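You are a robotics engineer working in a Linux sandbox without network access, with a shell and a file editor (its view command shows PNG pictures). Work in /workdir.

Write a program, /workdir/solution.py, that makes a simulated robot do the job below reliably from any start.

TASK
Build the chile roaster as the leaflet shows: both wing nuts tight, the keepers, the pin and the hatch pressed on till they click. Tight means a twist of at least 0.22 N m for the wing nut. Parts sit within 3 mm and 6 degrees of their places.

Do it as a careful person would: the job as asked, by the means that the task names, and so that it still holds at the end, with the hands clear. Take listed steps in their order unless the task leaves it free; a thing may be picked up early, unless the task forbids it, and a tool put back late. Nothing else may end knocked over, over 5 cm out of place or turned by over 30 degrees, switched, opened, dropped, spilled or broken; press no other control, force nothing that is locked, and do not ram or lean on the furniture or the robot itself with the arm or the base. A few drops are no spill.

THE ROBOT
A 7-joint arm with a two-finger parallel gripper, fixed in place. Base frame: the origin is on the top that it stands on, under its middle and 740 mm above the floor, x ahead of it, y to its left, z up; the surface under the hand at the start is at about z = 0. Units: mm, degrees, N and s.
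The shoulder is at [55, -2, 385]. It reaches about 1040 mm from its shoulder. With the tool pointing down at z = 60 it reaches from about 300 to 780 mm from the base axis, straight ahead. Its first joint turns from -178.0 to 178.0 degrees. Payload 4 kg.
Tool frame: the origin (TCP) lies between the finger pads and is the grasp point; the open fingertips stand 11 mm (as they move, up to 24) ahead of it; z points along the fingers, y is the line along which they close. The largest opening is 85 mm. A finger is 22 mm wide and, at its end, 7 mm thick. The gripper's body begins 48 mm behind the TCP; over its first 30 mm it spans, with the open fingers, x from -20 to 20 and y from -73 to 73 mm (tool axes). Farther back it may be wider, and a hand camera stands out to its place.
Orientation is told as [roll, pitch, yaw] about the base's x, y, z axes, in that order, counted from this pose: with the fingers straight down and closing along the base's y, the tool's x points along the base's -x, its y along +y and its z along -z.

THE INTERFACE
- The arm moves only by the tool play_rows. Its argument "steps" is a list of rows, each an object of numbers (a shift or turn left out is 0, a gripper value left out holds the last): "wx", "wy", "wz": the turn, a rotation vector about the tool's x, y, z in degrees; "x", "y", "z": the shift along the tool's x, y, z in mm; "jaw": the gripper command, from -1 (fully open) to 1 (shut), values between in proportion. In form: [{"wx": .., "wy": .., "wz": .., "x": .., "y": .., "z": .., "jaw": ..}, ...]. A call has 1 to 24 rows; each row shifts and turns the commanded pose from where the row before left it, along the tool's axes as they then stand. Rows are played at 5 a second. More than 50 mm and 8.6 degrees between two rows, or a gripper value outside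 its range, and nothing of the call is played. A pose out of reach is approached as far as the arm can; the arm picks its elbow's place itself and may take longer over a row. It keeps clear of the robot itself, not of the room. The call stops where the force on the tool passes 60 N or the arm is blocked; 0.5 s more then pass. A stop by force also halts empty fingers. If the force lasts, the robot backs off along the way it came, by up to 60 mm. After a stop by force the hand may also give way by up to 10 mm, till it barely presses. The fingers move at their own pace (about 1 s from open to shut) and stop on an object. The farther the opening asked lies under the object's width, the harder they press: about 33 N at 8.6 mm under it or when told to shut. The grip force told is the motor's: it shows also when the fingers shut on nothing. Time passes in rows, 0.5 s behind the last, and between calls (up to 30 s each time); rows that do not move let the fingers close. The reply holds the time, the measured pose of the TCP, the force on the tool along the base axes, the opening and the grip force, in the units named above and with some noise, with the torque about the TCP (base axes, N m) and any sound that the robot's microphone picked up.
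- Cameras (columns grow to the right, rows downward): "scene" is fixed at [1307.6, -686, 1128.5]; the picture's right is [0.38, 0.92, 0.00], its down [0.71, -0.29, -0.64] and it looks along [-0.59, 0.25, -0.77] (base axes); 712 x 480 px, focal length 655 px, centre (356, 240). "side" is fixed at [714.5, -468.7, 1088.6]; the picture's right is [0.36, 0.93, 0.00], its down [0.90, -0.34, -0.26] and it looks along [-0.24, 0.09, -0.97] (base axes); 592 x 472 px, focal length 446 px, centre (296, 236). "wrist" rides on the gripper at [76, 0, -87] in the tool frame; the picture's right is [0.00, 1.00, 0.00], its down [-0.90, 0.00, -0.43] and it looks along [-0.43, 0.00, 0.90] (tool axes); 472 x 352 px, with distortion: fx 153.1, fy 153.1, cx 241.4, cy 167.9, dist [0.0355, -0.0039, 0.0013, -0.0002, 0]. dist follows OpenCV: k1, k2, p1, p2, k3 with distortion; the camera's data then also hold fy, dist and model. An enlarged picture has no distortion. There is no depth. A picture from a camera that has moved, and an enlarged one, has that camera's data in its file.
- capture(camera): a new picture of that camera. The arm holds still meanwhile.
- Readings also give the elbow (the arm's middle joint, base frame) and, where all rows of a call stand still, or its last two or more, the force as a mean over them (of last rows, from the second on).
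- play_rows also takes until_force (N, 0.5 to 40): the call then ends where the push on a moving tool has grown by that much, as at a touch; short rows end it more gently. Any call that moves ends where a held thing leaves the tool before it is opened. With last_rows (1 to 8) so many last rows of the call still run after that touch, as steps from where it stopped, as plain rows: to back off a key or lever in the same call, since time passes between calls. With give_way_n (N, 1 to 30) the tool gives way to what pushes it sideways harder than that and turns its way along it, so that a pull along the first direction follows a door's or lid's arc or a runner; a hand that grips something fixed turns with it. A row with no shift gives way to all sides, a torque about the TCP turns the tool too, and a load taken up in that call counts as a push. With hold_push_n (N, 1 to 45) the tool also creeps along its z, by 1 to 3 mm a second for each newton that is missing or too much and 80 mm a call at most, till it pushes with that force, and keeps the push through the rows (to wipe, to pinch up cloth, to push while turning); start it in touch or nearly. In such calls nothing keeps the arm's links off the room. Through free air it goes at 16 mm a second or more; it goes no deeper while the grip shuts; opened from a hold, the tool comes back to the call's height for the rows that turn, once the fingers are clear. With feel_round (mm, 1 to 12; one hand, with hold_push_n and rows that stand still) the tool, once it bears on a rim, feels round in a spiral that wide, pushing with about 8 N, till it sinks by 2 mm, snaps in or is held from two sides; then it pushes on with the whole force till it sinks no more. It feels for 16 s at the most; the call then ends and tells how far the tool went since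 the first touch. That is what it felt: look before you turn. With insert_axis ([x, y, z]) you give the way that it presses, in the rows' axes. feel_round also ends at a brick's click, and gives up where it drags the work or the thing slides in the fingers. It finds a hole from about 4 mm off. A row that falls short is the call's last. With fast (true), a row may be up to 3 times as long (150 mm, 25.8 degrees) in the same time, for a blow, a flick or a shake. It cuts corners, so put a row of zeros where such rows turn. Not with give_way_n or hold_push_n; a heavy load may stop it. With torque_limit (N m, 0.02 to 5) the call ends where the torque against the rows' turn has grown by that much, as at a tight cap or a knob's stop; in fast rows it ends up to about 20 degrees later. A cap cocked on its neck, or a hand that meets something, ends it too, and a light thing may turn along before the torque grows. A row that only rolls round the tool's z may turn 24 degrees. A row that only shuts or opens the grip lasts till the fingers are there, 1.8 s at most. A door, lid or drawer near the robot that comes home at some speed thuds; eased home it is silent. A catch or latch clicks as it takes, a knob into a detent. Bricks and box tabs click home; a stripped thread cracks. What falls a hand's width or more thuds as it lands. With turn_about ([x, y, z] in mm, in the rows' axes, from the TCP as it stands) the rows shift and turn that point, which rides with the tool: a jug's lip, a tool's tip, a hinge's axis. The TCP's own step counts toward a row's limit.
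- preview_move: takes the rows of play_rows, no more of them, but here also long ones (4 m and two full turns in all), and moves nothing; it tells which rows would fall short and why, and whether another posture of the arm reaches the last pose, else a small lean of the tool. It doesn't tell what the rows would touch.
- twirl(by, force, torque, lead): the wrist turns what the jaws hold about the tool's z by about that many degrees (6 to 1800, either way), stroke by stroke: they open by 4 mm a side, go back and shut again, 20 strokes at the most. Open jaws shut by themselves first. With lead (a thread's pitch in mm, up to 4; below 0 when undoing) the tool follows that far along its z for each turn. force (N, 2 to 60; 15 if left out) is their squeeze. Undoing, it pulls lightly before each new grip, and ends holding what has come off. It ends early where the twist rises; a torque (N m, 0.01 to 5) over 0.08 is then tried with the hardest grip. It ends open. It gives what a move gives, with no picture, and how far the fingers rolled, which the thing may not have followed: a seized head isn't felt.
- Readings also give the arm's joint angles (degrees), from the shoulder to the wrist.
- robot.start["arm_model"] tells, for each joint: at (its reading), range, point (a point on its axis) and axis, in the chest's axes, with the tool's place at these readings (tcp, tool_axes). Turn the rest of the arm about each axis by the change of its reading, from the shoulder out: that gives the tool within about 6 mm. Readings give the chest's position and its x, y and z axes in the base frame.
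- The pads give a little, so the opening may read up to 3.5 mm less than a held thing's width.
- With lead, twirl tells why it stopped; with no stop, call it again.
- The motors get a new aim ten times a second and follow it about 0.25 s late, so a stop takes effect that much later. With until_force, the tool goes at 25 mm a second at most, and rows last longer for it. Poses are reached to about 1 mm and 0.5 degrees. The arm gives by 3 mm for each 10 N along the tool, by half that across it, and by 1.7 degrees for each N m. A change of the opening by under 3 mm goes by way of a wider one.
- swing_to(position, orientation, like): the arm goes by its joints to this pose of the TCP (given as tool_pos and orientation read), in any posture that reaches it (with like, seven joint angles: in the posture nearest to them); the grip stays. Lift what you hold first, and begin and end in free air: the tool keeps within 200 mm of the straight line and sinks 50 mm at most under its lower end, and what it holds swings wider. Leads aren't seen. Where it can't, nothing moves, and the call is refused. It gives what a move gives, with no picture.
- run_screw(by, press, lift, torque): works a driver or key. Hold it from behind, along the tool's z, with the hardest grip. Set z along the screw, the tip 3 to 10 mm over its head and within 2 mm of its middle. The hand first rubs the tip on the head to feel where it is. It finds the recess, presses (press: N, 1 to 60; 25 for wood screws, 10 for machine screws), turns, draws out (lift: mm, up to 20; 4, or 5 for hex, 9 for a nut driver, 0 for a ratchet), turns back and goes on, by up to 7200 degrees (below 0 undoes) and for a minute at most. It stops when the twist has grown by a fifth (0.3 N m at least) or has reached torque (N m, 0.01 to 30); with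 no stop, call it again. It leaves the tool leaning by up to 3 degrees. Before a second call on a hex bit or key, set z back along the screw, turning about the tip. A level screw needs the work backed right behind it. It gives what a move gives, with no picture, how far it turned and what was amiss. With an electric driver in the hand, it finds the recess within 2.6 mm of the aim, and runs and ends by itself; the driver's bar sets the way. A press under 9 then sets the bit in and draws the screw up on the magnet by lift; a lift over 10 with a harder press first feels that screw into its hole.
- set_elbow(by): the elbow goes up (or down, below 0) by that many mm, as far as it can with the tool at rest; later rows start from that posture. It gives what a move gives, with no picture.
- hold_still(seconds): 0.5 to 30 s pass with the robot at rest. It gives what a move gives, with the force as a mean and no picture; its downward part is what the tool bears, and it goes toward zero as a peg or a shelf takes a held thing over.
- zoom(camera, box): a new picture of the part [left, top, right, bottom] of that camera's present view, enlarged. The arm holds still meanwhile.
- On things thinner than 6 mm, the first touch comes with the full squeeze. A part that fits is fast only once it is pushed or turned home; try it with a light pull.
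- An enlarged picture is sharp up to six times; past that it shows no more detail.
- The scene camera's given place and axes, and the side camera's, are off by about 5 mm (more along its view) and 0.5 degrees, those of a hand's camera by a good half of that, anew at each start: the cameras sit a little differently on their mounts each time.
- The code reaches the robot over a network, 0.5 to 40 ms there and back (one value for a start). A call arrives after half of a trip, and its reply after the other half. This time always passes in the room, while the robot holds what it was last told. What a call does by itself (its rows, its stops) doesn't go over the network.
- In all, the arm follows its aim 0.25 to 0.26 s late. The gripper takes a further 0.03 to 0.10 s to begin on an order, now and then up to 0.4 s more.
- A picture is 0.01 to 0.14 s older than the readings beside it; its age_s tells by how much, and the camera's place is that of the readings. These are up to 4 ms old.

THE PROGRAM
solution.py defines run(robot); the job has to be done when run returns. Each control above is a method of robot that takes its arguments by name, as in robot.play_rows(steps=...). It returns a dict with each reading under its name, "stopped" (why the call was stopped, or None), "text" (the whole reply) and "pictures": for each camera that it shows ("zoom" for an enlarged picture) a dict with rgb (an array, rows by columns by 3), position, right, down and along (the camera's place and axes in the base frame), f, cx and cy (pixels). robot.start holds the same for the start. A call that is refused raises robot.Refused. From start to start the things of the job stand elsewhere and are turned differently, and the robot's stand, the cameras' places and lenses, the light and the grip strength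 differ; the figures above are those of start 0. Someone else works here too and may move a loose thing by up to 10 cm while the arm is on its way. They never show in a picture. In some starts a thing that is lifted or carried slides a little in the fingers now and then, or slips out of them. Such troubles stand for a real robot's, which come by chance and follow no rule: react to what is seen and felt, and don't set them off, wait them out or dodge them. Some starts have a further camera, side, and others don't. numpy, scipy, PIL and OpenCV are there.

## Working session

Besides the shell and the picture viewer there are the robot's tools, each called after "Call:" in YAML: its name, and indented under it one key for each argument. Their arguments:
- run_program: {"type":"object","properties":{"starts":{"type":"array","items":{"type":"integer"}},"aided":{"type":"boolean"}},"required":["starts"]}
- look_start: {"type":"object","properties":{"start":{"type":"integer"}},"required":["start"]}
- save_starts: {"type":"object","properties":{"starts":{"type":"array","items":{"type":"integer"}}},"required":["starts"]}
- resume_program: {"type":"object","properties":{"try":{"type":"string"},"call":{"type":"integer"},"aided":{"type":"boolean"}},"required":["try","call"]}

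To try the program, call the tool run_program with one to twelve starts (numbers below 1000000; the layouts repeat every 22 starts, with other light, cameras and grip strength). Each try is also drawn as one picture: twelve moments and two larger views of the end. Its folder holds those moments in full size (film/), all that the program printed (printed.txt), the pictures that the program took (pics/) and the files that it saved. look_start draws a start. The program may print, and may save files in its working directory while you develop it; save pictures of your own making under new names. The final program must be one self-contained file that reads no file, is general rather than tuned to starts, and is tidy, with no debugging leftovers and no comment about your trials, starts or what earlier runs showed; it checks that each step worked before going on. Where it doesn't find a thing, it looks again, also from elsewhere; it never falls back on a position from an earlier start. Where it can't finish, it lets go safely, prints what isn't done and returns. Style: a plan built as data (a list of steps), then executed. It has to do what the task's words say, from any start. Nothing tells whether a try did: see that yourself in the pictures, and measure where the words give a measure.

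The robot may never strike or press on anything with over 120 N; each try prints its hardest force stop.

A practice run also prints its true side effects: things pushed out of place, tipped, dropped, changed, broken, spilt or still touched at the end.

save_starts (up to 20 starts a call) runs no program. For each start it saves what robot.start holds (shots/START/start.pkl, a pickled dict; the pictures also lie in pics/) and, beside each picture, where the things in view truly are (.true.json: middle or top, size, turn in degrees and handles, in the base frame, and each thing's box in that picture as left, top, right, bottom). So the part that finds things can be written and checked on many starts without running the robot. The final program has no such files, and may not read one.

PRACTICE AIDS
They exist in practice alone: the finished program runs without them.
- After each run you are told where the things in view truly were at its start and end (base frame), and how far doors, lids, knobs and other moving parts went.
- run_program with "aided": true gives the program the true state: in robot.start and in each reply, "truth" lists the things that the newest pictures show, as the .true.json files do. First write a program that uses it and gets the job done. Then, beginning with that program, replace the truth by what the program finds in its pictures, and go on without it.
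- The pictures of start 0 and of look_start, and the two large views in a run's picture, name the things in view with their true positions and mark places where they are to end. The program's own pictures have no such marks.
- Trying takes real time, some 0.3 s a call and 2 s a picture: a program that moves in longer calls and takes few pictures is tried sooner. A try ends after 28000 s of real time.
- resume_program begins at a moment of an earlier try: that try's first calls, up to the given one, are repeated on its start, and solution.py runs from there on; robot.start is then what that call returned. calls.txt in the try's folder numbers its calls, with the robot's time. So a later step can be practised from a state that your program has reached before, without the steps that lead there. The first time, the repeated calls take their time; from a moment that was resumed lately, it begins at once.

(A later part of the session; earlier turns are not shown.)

```bash
cd /workdir && cat src/f_grips.py src/g_eyes.py
```

```text
# ----------------------------------------------------------------------------
# How parts rest and are gripped, and the search for grips that lead a part to its place.
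# ----------------------------------------------------------------------------

STAND_OFF = 70.0     # the hand comes in along its fingers from this far
REGRIP_COST = 12.0


def resting(kind, down):
    """The pose over the origin of a part that lies on the face of its hull nearest to this direction."""
    shape = SHAPES[kind]
    faces = ConvexHull(shape.corners).equations[:, :3]
    down = faces[np.argmax(faces @ unit(np.array(down, float)))] if np.count_nonzero(down) > 1 else down
    pose = turn(unit(cross(down, -Z) + 1e-6 * X), angle_between(down, -Z)) @ shift(-shape.middle)
    return shift(0, 0, -lowest([(shape, pose)])) @ pose


def make_rests():
    """For each part, the firm poses that it may be put down in, and others that it may be found in."""
    faces = {
        "upright": ([-Z, -X, (0, 0.97, 0.25), (0, -0.97, 0.25)], [(0.9, 0, 0.45)]),
        "nut": ([-Z], [(0.3, 0.95, 0.1), (-0.3, 0.95, 0.1), Y, Z]),
        "spreader": ([-Z, Z, Y], []),
        "drum": ([-Z, Z, *((0, s * 0.87, t * 0.5) for s in (-1, 1) for t in (-1, 1))], []),
        "keeper": ([-Z, Z, X], [Y]),
        "crank": ([(0.02, 1, -0.04), (0.02, -1, -0.04), (-0.98, 0, -0.2)], [-Z, -X]),
        "pin": ([X], [-Z, Z]),
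        "hatch": ([-Z], [(0, 0.8, 0.6), (0.4, 0, 0.9)]),
    }
    firm, other = ({kind: [resting(kind, down) for down in groups[i]] for kind, groups in faces.items()} for i in (0, 1))
    standing = ("base", "holder", "leaflet")
    return firm | {kind: [ORIGIN] for kind in standing}, other | {kind: [] for kind in standing}


FIRM_RESTS, OTHER_RESTS = make_rests()


@dataclass(eq=False)
class Grip:
    """pose: the tool in the part's frame. Only a grip that is exact serves to fit the part."""
    pose: np.ndarray
    width: float
    spare: float
    cost: float
    exact: bool


def grips(centre, across, toward, width, depths, leans=range(-165, 181, 15), sides=(0,), spare=(22, 10), cost=0.0, exact=True):
    """Grips that close along across, with the fingertips each of the depths past the centre."""
    for sign, lean, side, (i, depth), (j, extra) in itertools.product((1, -1), leans, sides, enumerate(depths), enumerate(spare)):
        pose = frame(sign * across, apply(turn(across, lean), toward), centre) @ shift(side, 0, depth - tip_reach(width))
        yield Grip(pose, width, min(extra, 85 - width), cost + 0.6 * i + 0.8 * j + abs(side) / 8, exact)


def round_grips(centre, axis, width, depths, **options):
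    """The grips across a round piece, from all sides."""
    first = cross(axis, Y)
    return [grip for angle in range(0, 180, 30) for grip in grips(centre, apply(turn(axis, angle), first), -axis, width, depths, **options)]


def make_grips():
    edgewise = (0, -7, 7)
    return {
        "upright": [*grips((-33, 0, 85), X, -Z, 5.8, (14,), spare=(30, 14)),
                    *grips((-33, 0, 100), Y, -Z, 33.8, (10, 1), cost=2, exact=False),
                    *grips((6, 0, 2.4), Z, -X, 4.8, (12,), range(-60, 61, 15), exact=False),
                    *(grip for s in (-1, 1) for grip in grips((-2, s * 30, 2.4), Z, -s * Y, 4.8, (10,), range(-90, 91, 15), exact=False))],
        "nut": [*grips((0, 0, 8), Y, -Z, 14, (5, 1, -3), range(-60, 61, 15)),
                *grips((0, 0, 16), X, -Z, 35.6, (10, 4), sides=edgewise, cost=0.5)],
        "spreader": [grip for x in (0, -16, 16) for grip in grips((x, 0, 9), Y, -Z, 53.8, (6, 2, -2), cost=abs(x) / 30)]
        + [grip for x in (-52, 52) for grip in grips((x, 0, 9), Y, -Z, 53.8, (6, 2, -2), range(-45, 46, 15), cost=1, exact=False)]
        + [grip for s in (-1, 1) for grip in grips((0, s * 16, 8), Z, -s * Y, 16, (6,), range(-60, 61, 15), exact=False)],
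        "drum": [grip for s in (-1, 1) for grip in grips((s * 58.7, 0, 45.7), X, -Z, 12.6, (26, 16), range(-20, 21, 10), spare=(20, 10))]
        + [grip for s in (-1, 1) for grip in round_grips((s * 78, 0, 0), X, 15.8, (9,), leans=(-90, 90), cost=3, exact=False)],
        "keeper": [*grips((0, 0, 10), Y, -Z, 43.8, (7, 3), sides=edgewise),
                   *grips((0, 0, 10), X, -Z, 15.2, (7, 3), sides=edgewise, cost=0.5),
                   *grips((0, 0, 8.5), Z, X, 17, (5,), exact=False)],
        "crank": [*round_grips((10, 0, 0), X, 22.2, (8, 4), leans=(-90, -75, -60, -45, 45, 60, 75, 90)),
                  *round_grips((38, 0, -50), X, 18.4, (7, 3, -0.5), leans=range(-105, 106, 15), cost=1),
                  *grips((7.5, 0, 0), X, -Z, 15, (8, 4), range(-105, 106, 15), cost=1, exact=False),
                  *round_grips((54, 0, -50), X, 18.4, (10, 5), leans=range(-60, 61, 15), cost=1.5)],
        "pin": [*round_grips((0, 0, 31), Z, 14, (7, 3.5), sides=edgewise), *round_grips((0, 0, 28.5), Z, 14, (5,), cost=1),
                *round_grips((0, 0, 7), Z, 3.4, (-2.5, -4.5), leans=(-135, -120, 120, 135), exact=False)],
        "hatch": round_grips((0, 0, 22), Z, 20, (10, 6, 2), leans=range(-75, 76, 15))
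        + [*grips((0, 0, 7), Y, -Z, 47.4, (5,), sides=(0, -20, 20), cost=2, exact=False)],
    }


GRIPS = make_grips()


@functools.cache
def suits(kind, grip):
    """Whether the shut hand keeps off the rest of the part; the drum is hollow."""
    return kind == "drum" and grip.exact or gap(hand_at(grip.width + 1), grip.pose, SHAPES[kind], ORIGIN, 1) > -0.2


@dataclass(eq=False)
class Station:
    """A part's place in its host's frame, the direction that it comes in along, and how far it goes in."""
    host: Thing
    place: np.ndarray
    along: np.ndarray = field(default_factory=lambda: -Z)
    stroke: float = 25.0
    cost: float = 0.0

    @property
    def pose(self):
        return self.host.pose @ self.place

    @property
    def way(self):
        return self.host.pose[:3, :3] @ self.along


def awkwardness(cell, thing, station, grip, least=1.4):
    """How tight or strained it is to hold the thing at the station with this grip; None if under least mm are left."""
    tool = station.pose @ grip.pose
    shut, opened = hand_at(grip.width + 1), hand_at(grip.width + grip.spare)
    if lowest([(shut, tool), (opened, tool)]) < least:
        return None
    back, lifted = tool @ shift(0, 0, -STAND_OFF), shift(-station.way * (station.stroke + 15)) @ tool
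    postures = [posture(pose) for pose in (tool, back, lifted)]
    if any(q is None or abs(q[6] - postures[0][6]) > 70 for q in postures):
        return None
    shapes = [(opened, tool + t * (back - tool)) for t in (0, 0.2, 0.4, 0.7, 1)]
    shapes += [(shut, tool + t * (lifted - tool)) for t in np.linspace(0, 1, int(station.stroke / 10) + 3)]
    room = cell.room(shapes, 10, [thing])
    if room < least or not all(cell.arm_is_free(q) for q in postures[:2]):
        return None
    q = postures[0]
    return (10 - room) ** 2 / 25 + max(0, abs(q[6]) - 135) / 25 + max(0, 28 - q[3]) / 20 + abs(q[2]) / 50


def can_grip(cell, thing, pose):
    """Whether an easy grip would take the thing at this pose."""
    station = Station(cell.one("stand"), pose, stroke=6)
    easy = [grip for grip in GRIPS[thing.kind] if grip.cost < 1.5 and grip.pose[:3, 2] @ pose[2, :3] < -0.7]
    return any(suits(thing.kind, grip) and awkwardness(cell, thing, station, grip) is not None for grip in easy)


def find_route(cell, thing, start, stops, goals):
    """The easiest way from start to one of the goals: its cost, its first grip and the station that this leads to.

    The search runs over grips and stations in turn; what a link really costs is worked out when its turn comes.
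    """
    family = GRIPS[thing.kind]
    fingers, own = np.array([grip.pose[:3, 2] for grip in family]), np.array([grip.cost for grip in family])
    order, queue, done = itertools.count(), [], set()

    @functools.cache
    def leaning(station):
        lean = np.degrees(np.arccos(np.clip(-fingers @ station.pose[2, :3], -1, 1)))
        return np.where(lean < (92 if station in goals else 66), (lean / 32) ** 2 + station.cost, np.inf)

    def links(node, cost):
        """The links that lead on from a station or a grip's number, the most promising first."""
        if isinstance(node, Station):
            costs = cost + leaning(node) + own
            for i in np.argsort(costs + to_goal):
                yield costs[i] + to_goal[i], costs[i], i, node, i
        else:
            for group, extra in ((goals * family[node].exact, 0), (stops, REGRIP_COST)):
                for station in sorted(group, key=lambda station: leaning(station)[node]):
                    if leaning(station)[node] < np.inf:
                        yield (cost + extra + leaning(station)[node],) * 2 + (station, station, node)

    def offer(source, path):
        link = next(source, None)
        if link is not None and link[0] < 4 * REGRIP_COST:
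            heapq.heappush(queue, (link[0], next(order), *link[1:], path, source))

    to_goal = np.min([leaning(goal) for goal in goals], 0) + [0 if grip.exact else np.inf for grip in family]
    to_goal = np.minimum(to_goal, REGRIP_COST)
    offer(links(start, 0.0), ())
    done.add(start)
    best = (np.inf,)
    for tries in itertools.count():
        if not queue or queue[0][0] > best[0] - tries / 120:
            break
        total, _, cost, node, station, i, path, source = heapq.heappop(queue)
        if source is not None:
            offer(source, path)
            extra = awkwardness(cell, thing, station, family[i]) if node not in done and suits(thing.kind, family[i]) else None
            if extra is not None and node in goals:
                best = min(best, (cost + extra, next(order), family[path[0]], (*path, node)[1]))
            elif extra is not None:
                heapq.heappush(queue, (total + extra, next(order), cost + extra, node, station, i, path, None))
        elif node not in done:
            done.add(node)
            offer(links(node, cost), (*path, node))
    if best[0] == np.inf:
        raise Setback(f"no grip leads the {thing.kind} to its place")
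    return best[0], *best[2:]


# ----------------------------------------------------------------------------
# Looking: enlarged pictures of things, and their poses from these.
# ----------------------------------------------------------------------------

IN_FINGERS = (3, 8, 3, 1.2, 0.6, 3)
DRUM_PLAY = (10, 0.1, 0.2, 1.0, 0.5, 0.2)
LOCALLY = (0.01, 0.01, 0.01, 1.5, 1.5, 1.5)     # how far a corrected fixed camera may be off in one enlarged picture
SEEN = 0.5           # the share of a thing's edges that must lie on edges in the pictures


def stitch(tiles, f):
    """One picture of focal length f from a square of overlapping enlarged ones, evened out in brightness."""
    low = np.array([[-np.array([t["cx"], t["cy"]]) * f / t["f"] for t in row] for row in tiles])
    high = low + [[np.array(t["rgb"].shape[1::-1]) * f / t["f"] for t in row] for row in tiles]
    corner = np.array([low[:, 0, 0].max(), low[0, :, 1].max()])
    width, height = (np.array([high[:, -1, 0].min(), high[-1, :, 1].min()]) - corner).astype(int)
    canvas = np.zeros((height, width, 3), np.float16)
    for tile, start, end in zip(itertools.chain(*tiles), (low - corner).reshape(-1, 2), (high - corner).reshape(-1, 2)):
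        (left, top), (right, bottom), ratio = np.maximum(start, 0).astype(int), end.astype(int), f / tile["f"]
        window = canvas[top:bottom, left:right]
        to = np.c_[ratio * np.eye(2), start - (left, top) + (ratio - 1) / 2]
        part = cv2.warpAffine(np.float32(tile["rgb"]) + 1, to, window.shape[1::-1], borderMode=cv2.BORDER_REPLICATE)
        shared = (window[..., 1] > 0) & (np.abs(part[..., 1] - 130) < 85)
        window[:] = part * (np.median(window[shared] / part[shared], 0) if shared.sum() > 50 else 1)
    canvas *= np.mean([tile["rgb"].mean() for tile in itertools.chain(*tiles)]) / canvas.mean(dtype=float)
    return {**tiles[0][0], "rgb": np.minimum(canvas, 255), "f": f, "cx": -corner[0], "cy": -corner[1]}


class Eyes:
    def __init__(self, cell):
        self.cell, self.arm = cell, cell.arm
        pictures = cell.robot.start["pictures"]
        self.fixed = [name for name in pictures if name != "wrist"]
        self.cameras = {name: Camera((0.6, 0.6, 0.6, 5, 5, 10), 0.35) for name in self.fixed}
        self.cameras["wrist"] = Camera((0.3, 0.3, 0.3, 3, 3, 4))
        self.whole = {name: View(pictures[name], self.cameras[name]) for name in pictures}
        self.mount = inverse(self.arm.pose) @ self.whole["wrist"].given

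    def prospect(self, name, tool=None):
        """The whole view that a camera would have, with what of the robot stands in it."""
        view, tool = self.whole[name], self.arm.pose if tool is None else tool
        view.blockers = [(hand_at(self.arm.width, name != "wrist"), tool)]
        if name == "wrist":
            view.given = tool @ self.mount
        else:
            view.blockers += self.arm.links()
        return view

    def enlarged(self, name, corner, size):
        area = np.r_[corner, corner + size].round().astype(int).tolist()
        return self.cell.robot.zoom(camera=name, box=area)["pictures"]["zoom"]

    def zoom(self, name, points, margin=8.0):
        """An enlarged picture that holds these points and a margin of so many mm."""
        whole = self.prospect(name)
        pixels, depth = whole.project(points)
        low, high = np.clip([pixels.min(0), pixels.max(0)], 0, whole.size)
        size = whole.size * np.clip(((high - low + 2 * margin * whole.f / np.median(depth)) / whole.size).max(), 1 / 6, 1)
        corner = np.clip((low + high - size) / 2, 0, whole.size - size)
        camera = self.cameras[name] if name == "wrist" else replace(self.cameras[name], doubt=LOCALLY)
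        return View(self.enlarged(name, corner, size), camera, whole.blockers)

    def panorama(self, name):
        """A fixed camera's whole view, or the hand's view over its fingers, enlarged tile by tile."""
        whole = self.prospect(name)
        across, down = ((0.165, 0.485), (0, 0.325)) if name == "wrist" else ((0, 0.325, 0.65),) * 2
        tiles = [[self.enlarged(name, whole.size * (u, v), 0.35 * whole.size) for u in across] for v in down]
        return View(stitch(tiles, whole.f / 0.35), self.cameras[name], whole.blockers)

    def share_seen(self, name, thing, tool=None):
        """How much of the thing's outline the camera has in plain sight."""
        view = self.prospect(name, tool)
        points = apply(thing.pose, thing.shape.cloud[::4])
        return np.mean(view.contains(view.project(points)[0]) & view.unblocked(points, self.cell.scenery(thing)))

    def close_ups(self, thing, margin, points=None):
        """Pictures of the thing, or of these points on it, from each fixed camera that sees it and last from the hand."""
        names = [name for name in self.fixed if self.share_seen(name, thing) > 0.25]
        return [self.zoom(name, thing.corners if points is None else points, margin) for name in [*names, "wrist"]]

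    def go_and_see(self, thing, distance, floor=40, spins=range(-150, 151, 30)):
        """Goes to the handiest pose over this floor from which the hand's camera sees the thing; returns whether it did."""
        cell, options = self.cell, []
        aside = cross(unit((thing.middle - SHOULDER) * (1, 1, 0)), Z)
        for tilt, spin in itertools.product((0, 20, 40, 55, -20), spins):
            tool = turn(aside, tilt) @ frame(aside, -Z) @ turn(Z, spin)
            tool = placed(tool, thing.middle - apply(tool, apply(self.mount, (0, -0.2 * distance, distance))))
            q = posture(tool)
            if q is not None:
                steep = angle_between(apply(tool, self.mount[:3, 3]) - thing.middle, Z)
                options.append((np.abs(q - self.arm.joints).max() / 60 + (steep / 25) ** 2, tool))
        for _, tool in sorted(options, key=lambda option: option[0]):
            shapes, margin = cell.moving(tool), 25 if floor < 100 else 50
            if lowest(shapes) > floor and cell.room(shapes, margin) >= margin and cell.can_reach(tool):
                if self.share_seen("wrist", thing, tool) > 0.5:
                    cell.travel(tool)
                    return True
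        return False

    def come_to_see(self, thing):
        """Moves the hand, by a little if that will do, to where its camera sees the thing from near."""
        cell, here = self.cell, self.arm.pose
        over = thing.corners[:, 2].max() - lowest(cell.moving(here))
        options = []
        for x, y, z in itertools.product((0, -35, 35, -70), (0, -30, 30), (14, 45)):
            move = (over + z) * Z + (here[:3, :2] @ (x, y)) * (1, 1, 0)
            if norm(here[:2, 3] + move[:2] - thing.middle[:2]) < 110:
                options.append((norm(move) / 400 - self.share_seen("wrist", thing, shift(move) @ here), shift(move) @ here))
        for cost, tool in sorted(options, key=lambda option: option[0]):
            if cost < -0.45 and cell.can_reach(tool) and cell.room(cell.moving(tool), 4) >= 4 and cell.line_is_free(here, tool):
                return self.arm.move(tool, rest=2)
        if not any(self.go_and_see(thing, distance) for distance in (180, 230, 300)):
            raise Setback(f"there is no place from which to see the {thing.kind}")

    def refit(self, thing, views, doubt=ON_TABLE, axes=np.eye(3), reach=8.0, pose=None):
        body = Body(thing.shape, thing.pose if pose is None else pose, doubt, axes)
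        fit([body], views, self.cell.scenery(thing), reach=reach)
        trace(thing.kind, [body], views, [thing.pose])
        return body

    def refit_build(self, views, *but):
        """Finds the base again by all that is fast on it; returns whether it was seen."""
        cell, base = self.cell, self.cell.one("base")
        fast = [thing for thing in cell.things if thing.host and thing.kind in ("upright", "spreader", "keeper") and thing not in but]
        body = Body(base.shape, base.pose, (0.01, 0.01, 0.6, 3, 3, 0.01), riders=[(t.shape, inverse(base.pose) @ t.pose) for t in fast])
        fit([body], views, cell.scenery(base, *fast), [view.camera for view in views if view.camera.doubt is LOCALLY], 6)
        trace("build", [body], views, [base.pose])
        if body.support > 0.45:
            cell.move(base, body.pose)
        return body.support > 0.45

    def best_fit(self, thing, views, guesses, doubt, axes=np.eye(3)):
        """The best fit from these poses, of which the first is the likeliest."""
        bodies = []
        for guess in guesses:
            bodies.append(self.refit(thing, views, doubt, axes, 6, guess))
            if bodies[-1].support > 0.7:
                break
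        return max(bodies, key=lambda body: body.support + 0.04 * (body is bodies[0]))

    def confirm(self, thing):
        """Finds a loose thing again from where the hand is, or gives it up as lost."""
        views = [self.zoom("wrist", thing.corners, 12)] if thing.lies_flat else self.close_ups(thing, 12)
        body = self.refit(thing, views, ON_TABLE if thing.lies_flat else (2, 2, 6, 3, 3, 1))
        thing.pose = body.pose
        if body.support < SEEN:
            self.cell.things.remove(thing)
            raise Setback(f"the {thing.kind} isn't where it was")

    def examine(self, drum):
        """Finds how the drum lies in its forks."""
        self.come_to_see(drum)
        views = self.close_ups(drum, 15)
        self.refit_build(views)
        body = self.refit(drum, views, DRUM_PLAY, drum.pose[:3, :3], 6)
        if body.support < SEEN:
            raise Setback("the drum isn't seen in its forks")
        self.cell.move(drum, body.pose)

    def inspect(self, thing, station):
        """Finds a part that was let go at or over its station, or gives it up as lost."""
        thing.pose = station.pose
        self.come_to_see(thing)
        views = self.close_ups(thing, 25)
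        self.refit_build(views)
        guesses = [shift(-share * station.stroke * station.way) @ station.pose @ turn(station.along, angle)
                   for angle in (0, 25, -25, 55, -55, 90) for share in (0, 0.4, 0.8)]
        body = self.best_fit(thing, views, guesses, (4, 4, 6, 1.5, 1.5, 2))
        thing.pose = body.pose
        if body.support < 0.45:
            self.cell.things.remove(thing)
            raise Setback(f"the {thing.kind} isn't seen at its place")

    def sight(self):
        """Finds the thing in the fingers, and what it goes on, in the same pictures."""
        cell, thing, tool = self.cell, self.cell.held, self.arm.pose
        views = self.close_ups(thing, 25)
        if not self.refit_build(views):
            raise Setback("the base isn't where it was")
        guesses = [shift(0, 0, -slide) @ tool @ turn(Y, swing) @ cell.in_hand for slide in (0, 7) for swing in (0, -15, 15)]
        body = self.best_fit(thing, views, guesses, IN_FINGERS, tool[:3, :3])
        if body.support < 0.4:
            raise Setback(f"the {thing.kind} isn't seen in the fingers")
        thing.pose, cell.in_hand = body.pose, inverse(tool) @ body.pose
```

```bash
cd /workdir && cat src/g_survey.py && nproc && free -g
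```

```text
# ----------------------------------------------------------------------------
# Taking stock of the table: at the start, and whenever something is amiss.
# ----------------------------------------------------------------------------

STOCK = ["base", "leaflet", "drum", "holder", "upright", "upright", "spreader", "hatch", "crank", "keeper", "keeper", "pin", "nut", "nut"]
MAYBE, LIKELY, SURE = 0.3, 0.45, 0.62
LOOKOUTS = [[(-320, 0), (0, 0), (320, 0)], [(470, 60), (160, -130), (-160, -130), (-470, 60)], [(-300, 130), (0, 130), (300, 130)]]


class Survey:
    def __init__(self, eyes):
        self.eyes, self.cell, self.arm = eyes, eyes.cell, eyes.arm

    def missing(self):
        return [kind for i, kind in enumerate(STOCK) if STOCK[:i].count(kind) >= len(self.cell.every(kind))]

    def spot(self, kind, clues, scenery):
        """How sure it is that the clues show a thing of this kind, and its pose."""
        cell, poses, rng = self.cell, None, np.random.default_rng(0)
        around = cell.one("base").pose if cell.every("base") else shift(450, 0, 0) @ turn(Z, 90)
        if kind == "leaflet":
            sides = around @ moves(rng.choice([0, 180], (8000, 1)) * Z, 0)
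            poses = sides @ moves(rng.uniform(-35, 35, (8000, 1)) * Z, rng.uniform((-220, 110, 0), (220, 420, 0), (8000, 3)))
        bounds = (750, 480) if kind == "base" else (640, 520 if kind == "leaflet" else 400)
        score, pose = locate(kind, clues, scenery, lambda points: (np.abs(apply(inverse(around), points)[:, :2]) < bounds).all(1), poses)
        note("spot", kind, score, pose is not None and apply(pose, SHAPES[kind].middle), pose is not None and pose[2, :3])
        return score, pose

    def look_closer(self, thing, score):
        """Finds a doubtful thing anew in close pictures; returns how sure it is then."""
        if not any(self.eyes.go_and_see(thing, distance, ALL_CLEAR) for distance in (270, 330, 400)):
            return score
        scenery = self.cell.scenery(thing)
        clues = [Clues(view, scenery, 0.7) for view in self.eyes.close_ups(thing, 85)]
        near, pose = locate(thing.kind, clues, scenery, lambda points: norm(points - thing.middle) < 30 + thing.shape.radius / 2)
        note("closer", thing.kind, near, pose is not None and apply(pose, thing.shape.middle), pose is not None and pose[2, :3])
        if near > LIKELY:
            thing.pose = pose
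        return (score + 2 * near) / 3

    def add(self, kind, clues, doubtful=False):
        """Adds a thing of this kind that the clues show plainly or, if doubtful, that a closer look bears out."""
        cell, masks, found = self.cell, [clue.free.copy() for clue in clues], False
        for _ in range(3 if doubtful else 1):
            score, pose = self.spot(kind, clues, cell.scenery())
            if score < MAYBE:
                break
            thing = Thing(kind, pose, cell.one("stand") if kind == "base" else None)
            cell.things.append(thing)
            if doubtful:
                found = self.look_closer(thing, score) > LIKELY
            else:
                found = score > (LIKELY if kind in ("base", "leaflet") else SURE) and thing.lies_flat
            if found:
                break
            cell.things.remove(thing)
            for clue in clues:
                clue.hide(thing.shape, pose, wholly=True)
        for clue, mask in zip(clues, masks):
            clue.free = mask
            if found:
                clue.hide(thing.shape, thing.pose)
        return found

    def first_look(self):
        """Finds the base and the leaflet well enough for the arm to move; returns the fixed cameras' views."""
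        cell, arm = self.cell, self.arm
        for height in (350, 450, 550):
            arm.move(placed(arm.pose, (*arm.pose[:2, 3], max(arm.pose[2, 3], height))), rest=2)
            views = [self.eyes.panorama(name) for name in self.eyes.fixed]
            for view in views if height == 350 else [*views, self.eyes.panorama("wrist")]:
                clues = [Clues(view, cell.scenery())]
                if all(self.add(kind, clues) for kind in self.missing() if kind in ("base", "leaflet")):
                    return views
        raise Setback(f"the {self.missing()[0]} isn't found")

    def calibrate(self):
        """Corrects the hand's camera, and places the base, by views of it from several sides."""
        eyes, base, views = self.eyes, self.cell.one("base"), []
        for spin in np.array([110, 0, -110]) * (1 if self.arm.joints[6] < 0 else -1):
            if any(eyes.go_and_see(base, distance, ALL_CLEAR, [spin * share]) for share in (1, 0.7) for distance in (290, 360)):
                views.append(eyes.zoom("wrist", base.corners, 25))
        body = Body(base.shape, base.pose, (0.02, 0.02, 3, 15, 15, 0.05))
        fit([body], views, self.cell.scenery(base), reach=30)
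        fit([body], views, self.cell.scenery(base), [eyes.cameras["wrist"]], 10)
        trace("calibrate", [body], views, [base.pose])
        if len(views) < 2 or body.support < SEEN:
            raise Setback("the hand's camera doesn't see the base")
        base.pose = body.pose

    def align(self, views, kinds, reach):
        """Corrects the fixed cameras by the things of these kinds."""
        things = [thing for kind in kinds for thing in self.cell.every(kind) if thing.lies_flat]
        bodies = [Body(thing.shape, thing.pose, (0.01,) * 6 if thing.host else (0.02, 0.02, 2, 4, 4, 0.05)) for thing in things]
        fit(bodies, views, self.cell.scenery(*things), [self.eyes.cameras[name] for name in self.eyes.fixed], reach)
        trace("align", bodies, views, [thing.pose for thing in things])
        for thing, body in zip(things, bodies):
            thing.pose = body.pose

    def look_down_on(self, places, distance=420):
        """The hand's views of these places on the table."""
        patches = [Thing("spreader", placed(self.cell.one("base").pose, (*place[:2], 125))) for place in places]
        return [self.eyes.panorama("wrist") for patch in patches if self.eyes.go_and_see(patch, distance - 125, ALL_CLEAR + 30)]

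    def tour(self, lookouts):
        places = apply(self.cell.one("base").pose, prism(lookouts, 2, [0]))
        return self.look_down_on(min(places, places[::-1], key=lambda order: norm(order[0] - self.arm.pose[:3, 3])))

    def search(self, views, kinds=STOCK, rounds=(False, True)):
        clues = [Clues(view, self.cell.scenery()) for view in views] if self.missing() else []
        for doubtful in rounds:
            for kind in self.missing():
                if kind in kinds:
                    self.add(kind, clues, doubtful)

    def search_on(self):
        """Looks again from other places for as long as something is missing."""
        for lookouts in LOOKOUTS[::-1]:
            if self.missing():
                self.search(self.tour(lookouts) + [self.eyes.panorama(name) for name in self.eyes.fixed])

    def begin(self):
        cell = self.cell
        cell.things = cell.every("stand")
        views = self.first_look()
        self.calibrate()
        self.align(views, ["base"], 30)
        views += self.tour(LOOKOUTS[0])
        base, leaflet = cell.one("base"), cell.one("leaflet")
        score, pose = self.spot("leaflet", [Clues(view, cell.scenery(leaflet)) for view in views], cell.scenery(leaflet))
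        leaflet.pose = pose if score > LIKELY else leaflet.pose
        if leaflet.pose[:3, 0] @ base.pose[:3, 0] < 0:
            base.pose = base.pose @ turn(Z, 180)
        large = ["base", "drum", "holder", "upright", "spreader", "hatch"]
        self.search(views, large, [False])
        self.align(views, large, 6)
        self.search(views)
        self.search_on()
        cell.note_table()
        keep_views(views)

    def recheck(self, place):
        """Checks the build and the loose things against new views round this place, and finds what has moved."""
        cell, eyes, base = self.cell, self.eyes, self.cell.one("base")
        views = self.look_down_on([place], 330) + [eyes.panorama(name) for name in eyes.fixed]
        if not eyes.refit_build(views):
            loose = cell.scenery(*(thing for thing in cell.things if thing.host))
            score, pose = self.spot("base", [Clues(view, loose) for view in views], loose)
            if score > MAYBE:
                cell.move(base, pose if pose[:3, 0] @ base.pose[:3, 0] > 0 else pose @ turn(Z, 180))
                eyes.refit_build(views)
        for thing in [thing for thing in cell.things if thing.kind not in ("stand", "base", "leaflet") and thing.lies_flat]:
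            body = eyes.refit(thing, views, (0.01,) * 6, reach=2)
            if body.samples > 40 and body.support < SEEN:
                cell.things.remove(thing)
        self.search(views)
        self.search_on()
2
               total        used        free      shared  buff/cache   available
Mem:               3           0           3           0           0           3
Swap:              0           0           0
```

```bash
cd /workdir && cat src/c_vision.py
```

```text
# ----------------------------------------------------------------------------
# Fitting shapes to pictures by their edges.
# ----------------------------------------------------------------------------


@dataclass(eq=False)
class Camera:
    """How far a camera's given pose may be off, the weight of its pictures, and its correction in its own axes."""
    doubt: tuple
    trust: float = 1.0
    fix: np.ndarray = field(default_factory=lambda: np.eye(4))


class View:
    """One undistorted picture, with the things that may hide others in it."""

    def __init__(self, picture, camera, blockers=()):
        self.rgb = np.ascontiguousarray(picture["rgb"], np.uint8)
        self.given = shift(picture["position"])
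        axes = np.array([picture[key] for key in ("right", "down", "along")]).T
        self.given[:3, :3] = Rotation.from_matrix(axes).as_matrix()
        self.f, self.centre = picture["f"], np.array([picture["cx"], picture["cy"]]) - 0.5
        self.size = np.array(self.rgb.shape[1::-1])
        self.camera, self.blockers = camera, list(blockers)

    @property
    def pose(self):
        return self.given @ self.camera.fix

    def project(self, points):
        """Pixels and depths of points."""
        P = apply(inverse(self.pose), points)
        depth = np.maximum(P[..., 2], 1.0)
        return P[..., :2] / depth[..., None] * self.f + self.centre, depth

    def lift(self, pixels, height):
        """The points at this height that the pixels show."""
        pose = self.pose
        xy = (np.asarray(pixels, float) - self.centre) / self.f
        ray = xy @ pose[:3, :2].T + pose[:3, 2]
        return pose[:3, 3] + ray * ((height - pose[2, 3]) / np.minimum(ray[..., 2:], -0.05))

    def contains(self, pixels, margin=3):
        return ((pixels >= margin) & (pixels < self.size - margin)).all(-1)

    def unblocked(self, points, others=()):
        """Which points nothing hides; others are further (shape, pose) pairs."""
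        eye, free = self.pose[:3, 3], np.ones(len(points), bool)
        ray = unit(points - eye)
        for shape, pose in [*self.blockers, *others]:
            near = free & (norm(cross(ray, apply(pose, shape.middle) - eye)) < shape.radius)
            if near.any():
                back = inverse(pose)
                free[near] = ~shape.hides(apply(back, points[near]), apply(back, eye))
        return free

    def outline(self, shape, pose, others=(), most=450):
        """The shape's visible edge samples: points and directions in its own frame."""
        P, D = shape.edges[:2]
        i, rim = shape.facing(apply(inverse(pose), self.pose[:3, 3]))
        i = i[self.contains(self.project(apply(pose, P[i]))[0])]
        i = evenly(i, min(most, len(i)))
        i = i[self.unblocked(apply(pose, P[i]), [(shape, pose), *others])]
        return P[i], D[i], rim[i]

    def normals(self, points, directions):
        """Pixels and depths of edge samples, with their unit normals in the picture."""
        pixels, depth = self.project(points)
        along = unit(self.project(points + 0.1 * directions)[0] - pixels)
        return pixels, depth, np.c_[-along[:, 1], along[:, 0]]

    def steps(self, pixels, normals, reach, keep=5):
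        """Offsets and strengths of the clearest changes of colour along each normal."""
        stride = max(1.0, reach / 24)
        offsets = np.arange(-int(reach / stride) - 2, int(reach / stride) + 3) * stride
        low, high = np.maximum([pixels.min(0) - reach - 8, pixels.max(0) + reach + 8], 0).astype(int)
        image = np.sqrt(self.rgb[low[1]:high[1], low[0]:high[0]].astype(np.float32) + 12)
        image, line = cv2.GaussianBlur(image, (0, 0), 0.6 * stride), 0
        for side in (-2.0, -1.0, 0.0, 1.0, 2.0):
            start = pixels - low + side * np.c_[normals[:, 1], -normals[:, 0]]
            grid = (start[:, None] + offsets[:, None] * normals[:, None]).astype(np.float32)
            line = line + cv2.remap(image, grid, None, cv2.INTER_LINEAR, borderMode=cv2.BORDER_REPLICATE) / 5
        slope = norm(line[:, 2:] - line[:, :-2])
        before, here, after = slope[:, :-2], slope[:, 1:-1], slope[:, 2:]
        strength = np.where((here > before) & (here >= after), here - 0.7 * np.median(slope, 1)[:, None], 0)
        place = offsets[2:-2] + stride * (after - before) / np.maximum(4 * here - 2 * before - 2 * after, 1e-6)
        best = np.argsort(-strength, 1)[:, :keep]
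        return np.take_along_axis(place, best, 1), np.maximum(np.take_along_axis(strength, best, 1), 0)


@dataclass(eq=False)
class Body:
    """A shape at a pose. doubt: how far it may be off, as turns and shifts in the given axes.

    riders are further (shape, pose in the body's frame) pairs that go along with it.
    """
    shape: Shape
    pose: np.ndarray
    doubt: tuple = (0.01, 0.01, 10, 10, 10, 0.01)
    axes: np.ndarray = field(default_factory=lambda: np.eye(3))
    riders: tuple = ()
    support: float = 0.0
    samples: int = 0

    @property
    def parts(self):
        return [(self.shape, self.pose), *((shape, self.pose @ pose) for shape, pose in self.riders)]


def match(view, body, others, reach):
    """Pairs the body's visible edge samples with candidate edges in the picture."""
    parts, lines = body.parts, []
    for i, (shape, pose) in enumerate(parts):
        P, D, rim = view.outline(shape, pose, [*others, *parts[:i], *parts[i + 1:]])
        lines.append((apply(pose, P), D @ pose[:3, :3].T, rim))
    points, directions, rim = (np.concatenate(column) for column in zip(*lines))
    if len(points) < 6:
        return None
    P, (pixels, depth, normals) = apply(inverse(body.pose), points), view.normals(points, directions)
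    offsets, strength = view.steps(pixels, normals, max(4.0, reach * view.f / depth.mean()))
    trust = strength ** 2 / (strength ** 2 + 0.35 ** 2) * (0.4 + 0.6 * strength / (strength.max(1)[:, None] + 1e-6))
    return P, normals, np.sum(pixels * normals, 1)[:, None] + offsets, trust * np.where(rim, 1, 0.6)[:, None]


def residuals(view, body, matched, spread):
    """Each sample's miss of its edge in mm, its weight, and how the miss grows as the point moves."""
    P, normals, targets, trust = matched
    points, pose = apply(body.pose, P), view.pose
    pixels, depth = view.project(points)
    scale = depth / view.f
    misses = (np.sum(pixels * normals, 1)[:, None] - targets) * scale[:, None]
    width = np.hypot(spread, 0.7 * scale)
    odds = trust * np.exp(-0.5 * (misses / width[:, None]) ** 2)
    total = odds.sum(1)
    miss = (odds * misses).sum(1) / (total + 1e-9)
    weight = total / (total + 0.25) / width ** 2
    slant = np.sum((pixels - view.centre) * normals, 1) / view.f
    return points, miss, weight, np.c_[normals, -slant] @ pose[:3, :3].T, width


def fit(bodies, views, others=(), cameras=(), reach=6.0):
    """Moves the bodies, and corrects the cameras, until the edges lie on those in the views."""
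    unknowns = [*bodies, *cameras]
    prior = 1 / np.concatenate([np.array(u.doubt, float) for u in unknowns]) ** 2
    moved = np.zeros(len(prior))
    stages = [r for r in (reach, reach / 2, reach / 4) if r > 1.6] + [1.2, 0.8]
    for stage in stages:
        pairs = [(view, b, match(view, body, [p for o in bodies if o is not body for p in o.parts] + list(others), stage))
                 for view in views for b, body in enumerate(bodies)]
        pairs = [pair for pair in pairs if pair[2] is not None]
        for spread in np.array([0.55, 0.5, 0.42, 0.35, 0.3, 0.25]) * stage:
            H, g = np.diag(prior), prior * moved
            for view, b, matched in pairs:
                body = bodies[b]
                points, miss, weight, grow, _ = residuals(view, body, matched, spread)
                J = np.zeros((len(miss), len(prior)))
                lever = np.radians(cross(points - apply(body.pose, body.shape.middle), grow))
                J[:, 6 * b:6 * b + 6] = np.c_[lever @ body.axes, grow @ body.axes]
                for c, camera in enumerate(cameras, len(bodies)):
                    if camera is view.camera:
                        pose = view.pose
                        lever = np.radians(cross(points - pose[:3, 3], grow))
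                        J[:, 6 * c:6 * c + 6] = -np.c_[lever @ pose[:3, :3], grow @ pose[:3, :3]]
                weight = weight * min(1, 40 / len(miss)) ** 0.5 * min(1, stage / 8) * view.camera.trust
                H, g = H + J.T @ (J * weight[:, None]), g + J.T @ (miss * weight)
            step = -np.linalg.solve(H, g)
            moved += step
            for body, (w, v) in zip(bodies, step.reshape(-1, 2, 3)):
                middle = apply(body.pose, body.shape.middle)
                body.pose = shift(body.axes @ v) @ turn_about(middle, body.axes @ w) @ body.pose
            for camera, (w, v) in zip(cameras, step.reshape(-1, 2, 3)[len(bodies):]):
                camera.fix = camera.fix @ shift(v) @ turn(w)
    for b, body in enumerate(bodies):
        hits = [residuals(view, body, matched, 0.35) for view, k, matched in pairs if k == b]
        hits = np.concatenate([weight * width ** 2 for _, _, weight, _, width in hits] or [np.zeros(0)])
        body.samples, body.support = len(hits), float(np.mean(hits > 0.35)) if len(hits) else 0.0
```

```bash
cd /workdir && for s in 100; do grep -v " spot \| closer \| build \| align \| calibrate " runs/038_start$s/log.txt | cut -c1-170 | head -120; done
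```

```text
84 CHECKPOINT left upright 84 cpu 93 rss 363
84 route upright 0 lean 0.09 0.11 5.8 30 True
93 fit4 upright d [0.57 0.44 0.01] r [0.05 -0.01 -0.04] sup 0.99 279
98 gripped 5.9 5.8 [0.68 -0.61 0.28] [-0.03 -0.22 0.32]
106 fit6 upright d [-0.09 -0.16 -0.22] r [-0.12 0.07 -0.22] sup 0.9 810
109 over (19.78 [-0.71 0.39 -0])
112 pushed 4 (0.12 [0 0.52 0]) [1 -1 -0.1] 5.9  the force on the tool changed b ()
117 fit8 upright d [-0.47 -0.03 0.1] r [-0.19 0.36 -0.04] sup 0.93 912
117 sits 0.55 0.41 ()
117 CHECKPOINT right upright 117 cpu 96 rss 363
117 route upright 0.08 lean 0.13 0.11 5.8 30 True
122 fit9 upright d [0.29 0.66 -0] r [-0.12 -0.11 -0] sup 0.99 279
128 gripped 6 5.8 [1.15 -0.17 -0.47] [-0.07 -0.17 0.08]
137 fit11 upright d [0.28 -0.87 -0.09] r [-0.04 0.46 -0.14] sup 0.89 563
140 over (20.72 [0.01 -0.94 -0])
143 pushed 4 (0.42 [0.57 -0.34 0]) [0.6 0.1 0.3] 6  the force on the tool changed b ()
148 fit13 upright d [0.26 -0.16 0.44] r [-0.13 0.01 0.07] sup 0.93 656
148 sits 0.81 0.13 ()
148 CHECKPOINT left wing nut 148.4 cpu 97 rss 363
148 route nut 1.16 lean 0 0.11 14 22 True
153 fit14 nut d [-0.24 -0.45 0] r [-0.02 0 0.6] sup 0.97 136
158 gripped 14.6 14 [-0.6 -1.84 -0.79] [0.21 -0.26 0.47]
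169 fit16 nut d [-0.1 -0.71 -0.97] r [-0.11 1.23 0.1] sup 0.99 200
173 over (10.96 [1.2 -0.71 0])
175 pushed 4 (0.56 [0.48 0.19 0]) [-1.2 0.7 0.6] 14.6 the force on the tool changed by ()
180 fit18 nut d [-0.12 0.62 -0.19] r [0.65 0.57 -1.16] sup 0.96 397
180 sits 0.31 0.86 ()
180 CHECKPOINT right wing nut 179.9 cpu 100 rss 363
180 route nut 1.16 lean 0.01 0.11 14 22 True
187 fit19 nut d [-0.43 0.34 0] r [0 0.01 -0.21] sup 0.94 136
193 gripped 14.9 14 [-0.05 0.16 -0.11] [0.25 0.09 0.32]
199 fit21 nut d [0 0 0] r [0 0 0] sup 0 0
199 fit22 nut d [-4.19 -0.28 0.05] r [0.25 -15.02 -0.08] sup 0.91 11
199 SETBACK right wing nut the nut has slid too far in the fingers
212 pushed 2.5 (0.54 [1.08 0.24 0]) [0.3 -0.4 0.6] 14.9  the force on the tool changed b ()
216 fit23 nut d [1.47 1.9 -0] r [0 -0 1.06] sup 0.72 122
226 fit25 holder d [-0 0 0] r [0 0 0] sup 0.91 1106
226 fit26 spreader d [0 0 -0] r [-0 -0 -0] sup 0.97 693
226 fit27 hatch d [0 -0 0] r [-0 0 0] sup 0.94 580
226 fit28 crank d [-0 0 0] r [0 -0 -0] sup 0.87 446
226 fit29 keeper d [-0 0 0] r [-0 -0 -0] sup 0.94 419
226 fit30 keeper d [-0 0 0] r [0 -0 0] sup 0.91 408
226 fit31 pin d [-0 0 0] r [-0 -0 -0] sup 0.87 165
226 fit32 drum d [-0 -0 0] r [0 -0 -0] sup 0.76 569
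226 fit33 nut d [0 0 0] r [0 0 0] sup 0.52 506
226 CHECKPOINT right wing nut 226 cpu 107 rss 363
226 route nut 1.52 lean 0 0.11 14 22 True
244 fit34 nut d [3.87 2.88 0.01] r [0 0.02 0.45] sup 1 136
249 gripped 14.6 14 [-0.17 -0.21 -0.71] [0.26 -0.1 -0.19]
261 fit36 nut d [0 0 0] r [0 0 0] sup 0 0
261 fit37 nut d [-4.35 -0.29 -0.14] r [0.24 -14.63 0.15] sup 1 10
261 SETBACK right wing nut the nut has slid too far in the fingers
276 pushed 2.5 (0.43 [-0.67 -0.14 0]) [-0.4 -0.2 -0.2] 14.6  the force on the tool changed b ()
280 fit38 nut d [-3.18 -2.97 0] r [-0.01 0 -0.03] sup 0.71 145
289 fit40 holder d [-0 -0 0] r [0 0 -0] sup 0.92 1082
289 fit41 spreader d [0 0 -0] r [-0 -0 -0] sup 0.97 677
289 fit42 hatch d [-0 0 0] r [-0 -0 -0] sup 0.98 448
289 fit43 crank d [0 -0 0] r [0 -0 -0] sup 0.85 475
289 fit44 keeper d [-0 0 0] r [-0 -0 0] sup 0.93 355
289 fit45 keeper d [-0 0 0] r [0 0 0] sup 0.85 177
289 fit46 pin d [0 -0 0] r [-0 0 0] sup 0.88 165
289 fit47 drum d [0 -0 0] r [0 -0 -0] sup 0.75 756
289 fit48 nut d [-0 -0 0] r [-0 -0 0] sup 0.52 519
289 CHECKPOINT right wing nut 289.1 cpu 113 rss 363
289 route nut 1.76 lean 0.01 0.11 14 22 True
306 fit49 nut d [-2.69 -1.15 0] r [0.01 0.01 -0.6] sup 0.96 136
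312 gripped 14.7 14 [-0.14 -0.09 -0.11] [-0.02 -0.1 0.41]
321 fit51 nut d [-0.01 -0.28 0.34] r [-0.73 -0.12 0.96] sup 0.93 40
324 over (10.92 [0.03 0.13 0])
326 pushed 4 (5.91 [0.42 1.42 0]) [-0.9 0 0.6] 14.7 the force on the tool changed by ()
331 felt (0.02 [-1.26 -0.66 -0]) [-0.57 -0.25 6.87] stopped in row 5: it sank and bears again, or is held from two sides; the commanded pose is now the measured o ()
336 fit53 nut d [-1.57 -0.28 0.55] r [-1.48 -1.1 1.06] sup 0.97 151
336 sits 0.69 1.85 ()
336 CHECKPOINT flame spreader 336.3 cpu 114 rss 363
336 route spreader 21.49 lean 15 15 53.8 22 False
347 fit54 spreader d [0.12 0.54 0] r [0 -0.02 -0] sup 1 285
353 gripped 53.8 53.8 [0.44 -0.12 -1.07] [-0.31 -0.04 1.34]
368 pushed 2.5 (1.02 [-0.2 0.42 0]) [0.9 -0.6 -1.9] 53.8  the force on the tool changed b ()
372 fit55 spreader d [-0.96 1.13 0] r [0.04 0 -0.59] sup 1 285
372 route spreader 1.44 lean 0.04 0.11 53.8 22 True
386 fit56 spreader d [1.25 -0.15 -0] r [0.04 0 0.03] sup 1 288
392 gripped 54.1 53.8 [0.68 0.8 -0.23] [-0.08 -0.1 0.15]
401 fit58 spreader d [0.58 -0.69 -0.03] r [-0.37 0.08 -0.03] sup 0.98 582
405 over (14.42 [-0.41 -0.03 -0])
407 pushed 4 (0.71 [-0.23 -0.23 -0]) [0.1 0.1 -2.4] 54.1 the force on the tool changed by ()
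412 fit60 spreader d [-0.64 -0.27 -0.2] r [-0.27 0.39 0.18] sup 0.98 647
412 sits 0.48 0.47 ()
412 CHECKPOINT drum 412.4 cpu 121 rss 363
412 route drum 0.18 lean 0.1 0.11 12.6 20 True
424 fit61 drum d [0.37 -0.18 0] r [-0.03 0.01 0.02] sup 0.98 321
429 gripped 12.8 12.6 [-0.01 -0.59 -0.24] [-0.12 -0.33 0.03]
440 fit63 drum d [0.25 0.43 -2.46] r [-1.13 -0.03 -0.02] sup 0.95 863
444 over (27.15 [0.37 -0.21 0])
448 pushed 4 (1.15 [1.92 0.08 0]) [0.1 0 -2.8] 12.8  the force on the tool changed b ()
453 fit65 drum d [0.54 -0.32 0.87] r [0.48 0.21 0.13] sup 0.96 931
453 sits 1.1 0.52 ()
453 CHECKPOINT left keeper 452.9 cpu 126 rss 363
453 route keeper 3.03 lean 15.03 14.89 43.8 22 True
471 fit66 keeper d [-0.1 -0.16 0] r [0 0 0.5] sup 1 126
477 gripped 43.9 43.8 [-0.44 -0.06 0.75] [-0.11 -0.11 0.02]
489 fit68 keeper d [-1.09 -0.58 0.5] r [-0.44 0.05 -0.18] sup 0.99 189
492 over (15.41 [-0.13 0.23 -0])
495 pushed 4 (-0.39 [-0.66 0.18 -0]) [-0.5 0.3 -2.5] 43.9 the force on the tool changed by (snap)
500 fit70 keeper d [-0.52 0.04 -0.31] r [0.25 0.11 -0.25] sup 0.96 373
500 sits 0.43 0.27 (snap)
500 CHECKPOINT right keeper 500 cpu 131 rss 363
500 route keeper 5.17 lean 14.99 15.01 15.2 10 True
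505 fit71 keeper d [-0.28 0.26 0.01] r [-0 0 0.19] sup 1 86
510 gripped 16 15.2 [0.87 0.02 -1.9] [-0.05 0.03 -0.01]
520 fit73 keeper d [0.5 -0.88 1.02] r [-2.28 3.16 -1.05] sup 0.96 159
524 over (15.58 [-0.25 0.53 -0])
526 pushed 4 (-0.19 [-0.23 0.41 -0]) [0.9 0.5 -0.7] 16 the force on the tool changed by (snap)
531 fit75 keeper d [0.07 -0.19 0.07] r [0.62 -1.07 -0.17] sup 0.99 238
531 sits 0.25 1.24 (snap)
531 CHECKPOINT crank 530.9 cpu 133 rss 363
533 fit77 drum d [-0.39 0.61 0.05] r [-2.02 -0 0.04] sup 0.97 959
533 route crank 1.73 lean 14.88 15.24 22.2 22 True
542 fit78 crank d [-0.04 0.23 0.01] r [0.02 -0.06 0.14] sup 0.93 178
548 gripped 22.1 22.2 [0.47 -0.68 -0.37] [-0.06 -0.09 0.14]
559 fit80 crank d [0.34 0.14 -1.34] r [-1.61 1.08 0.69] sup 0.83 293
```

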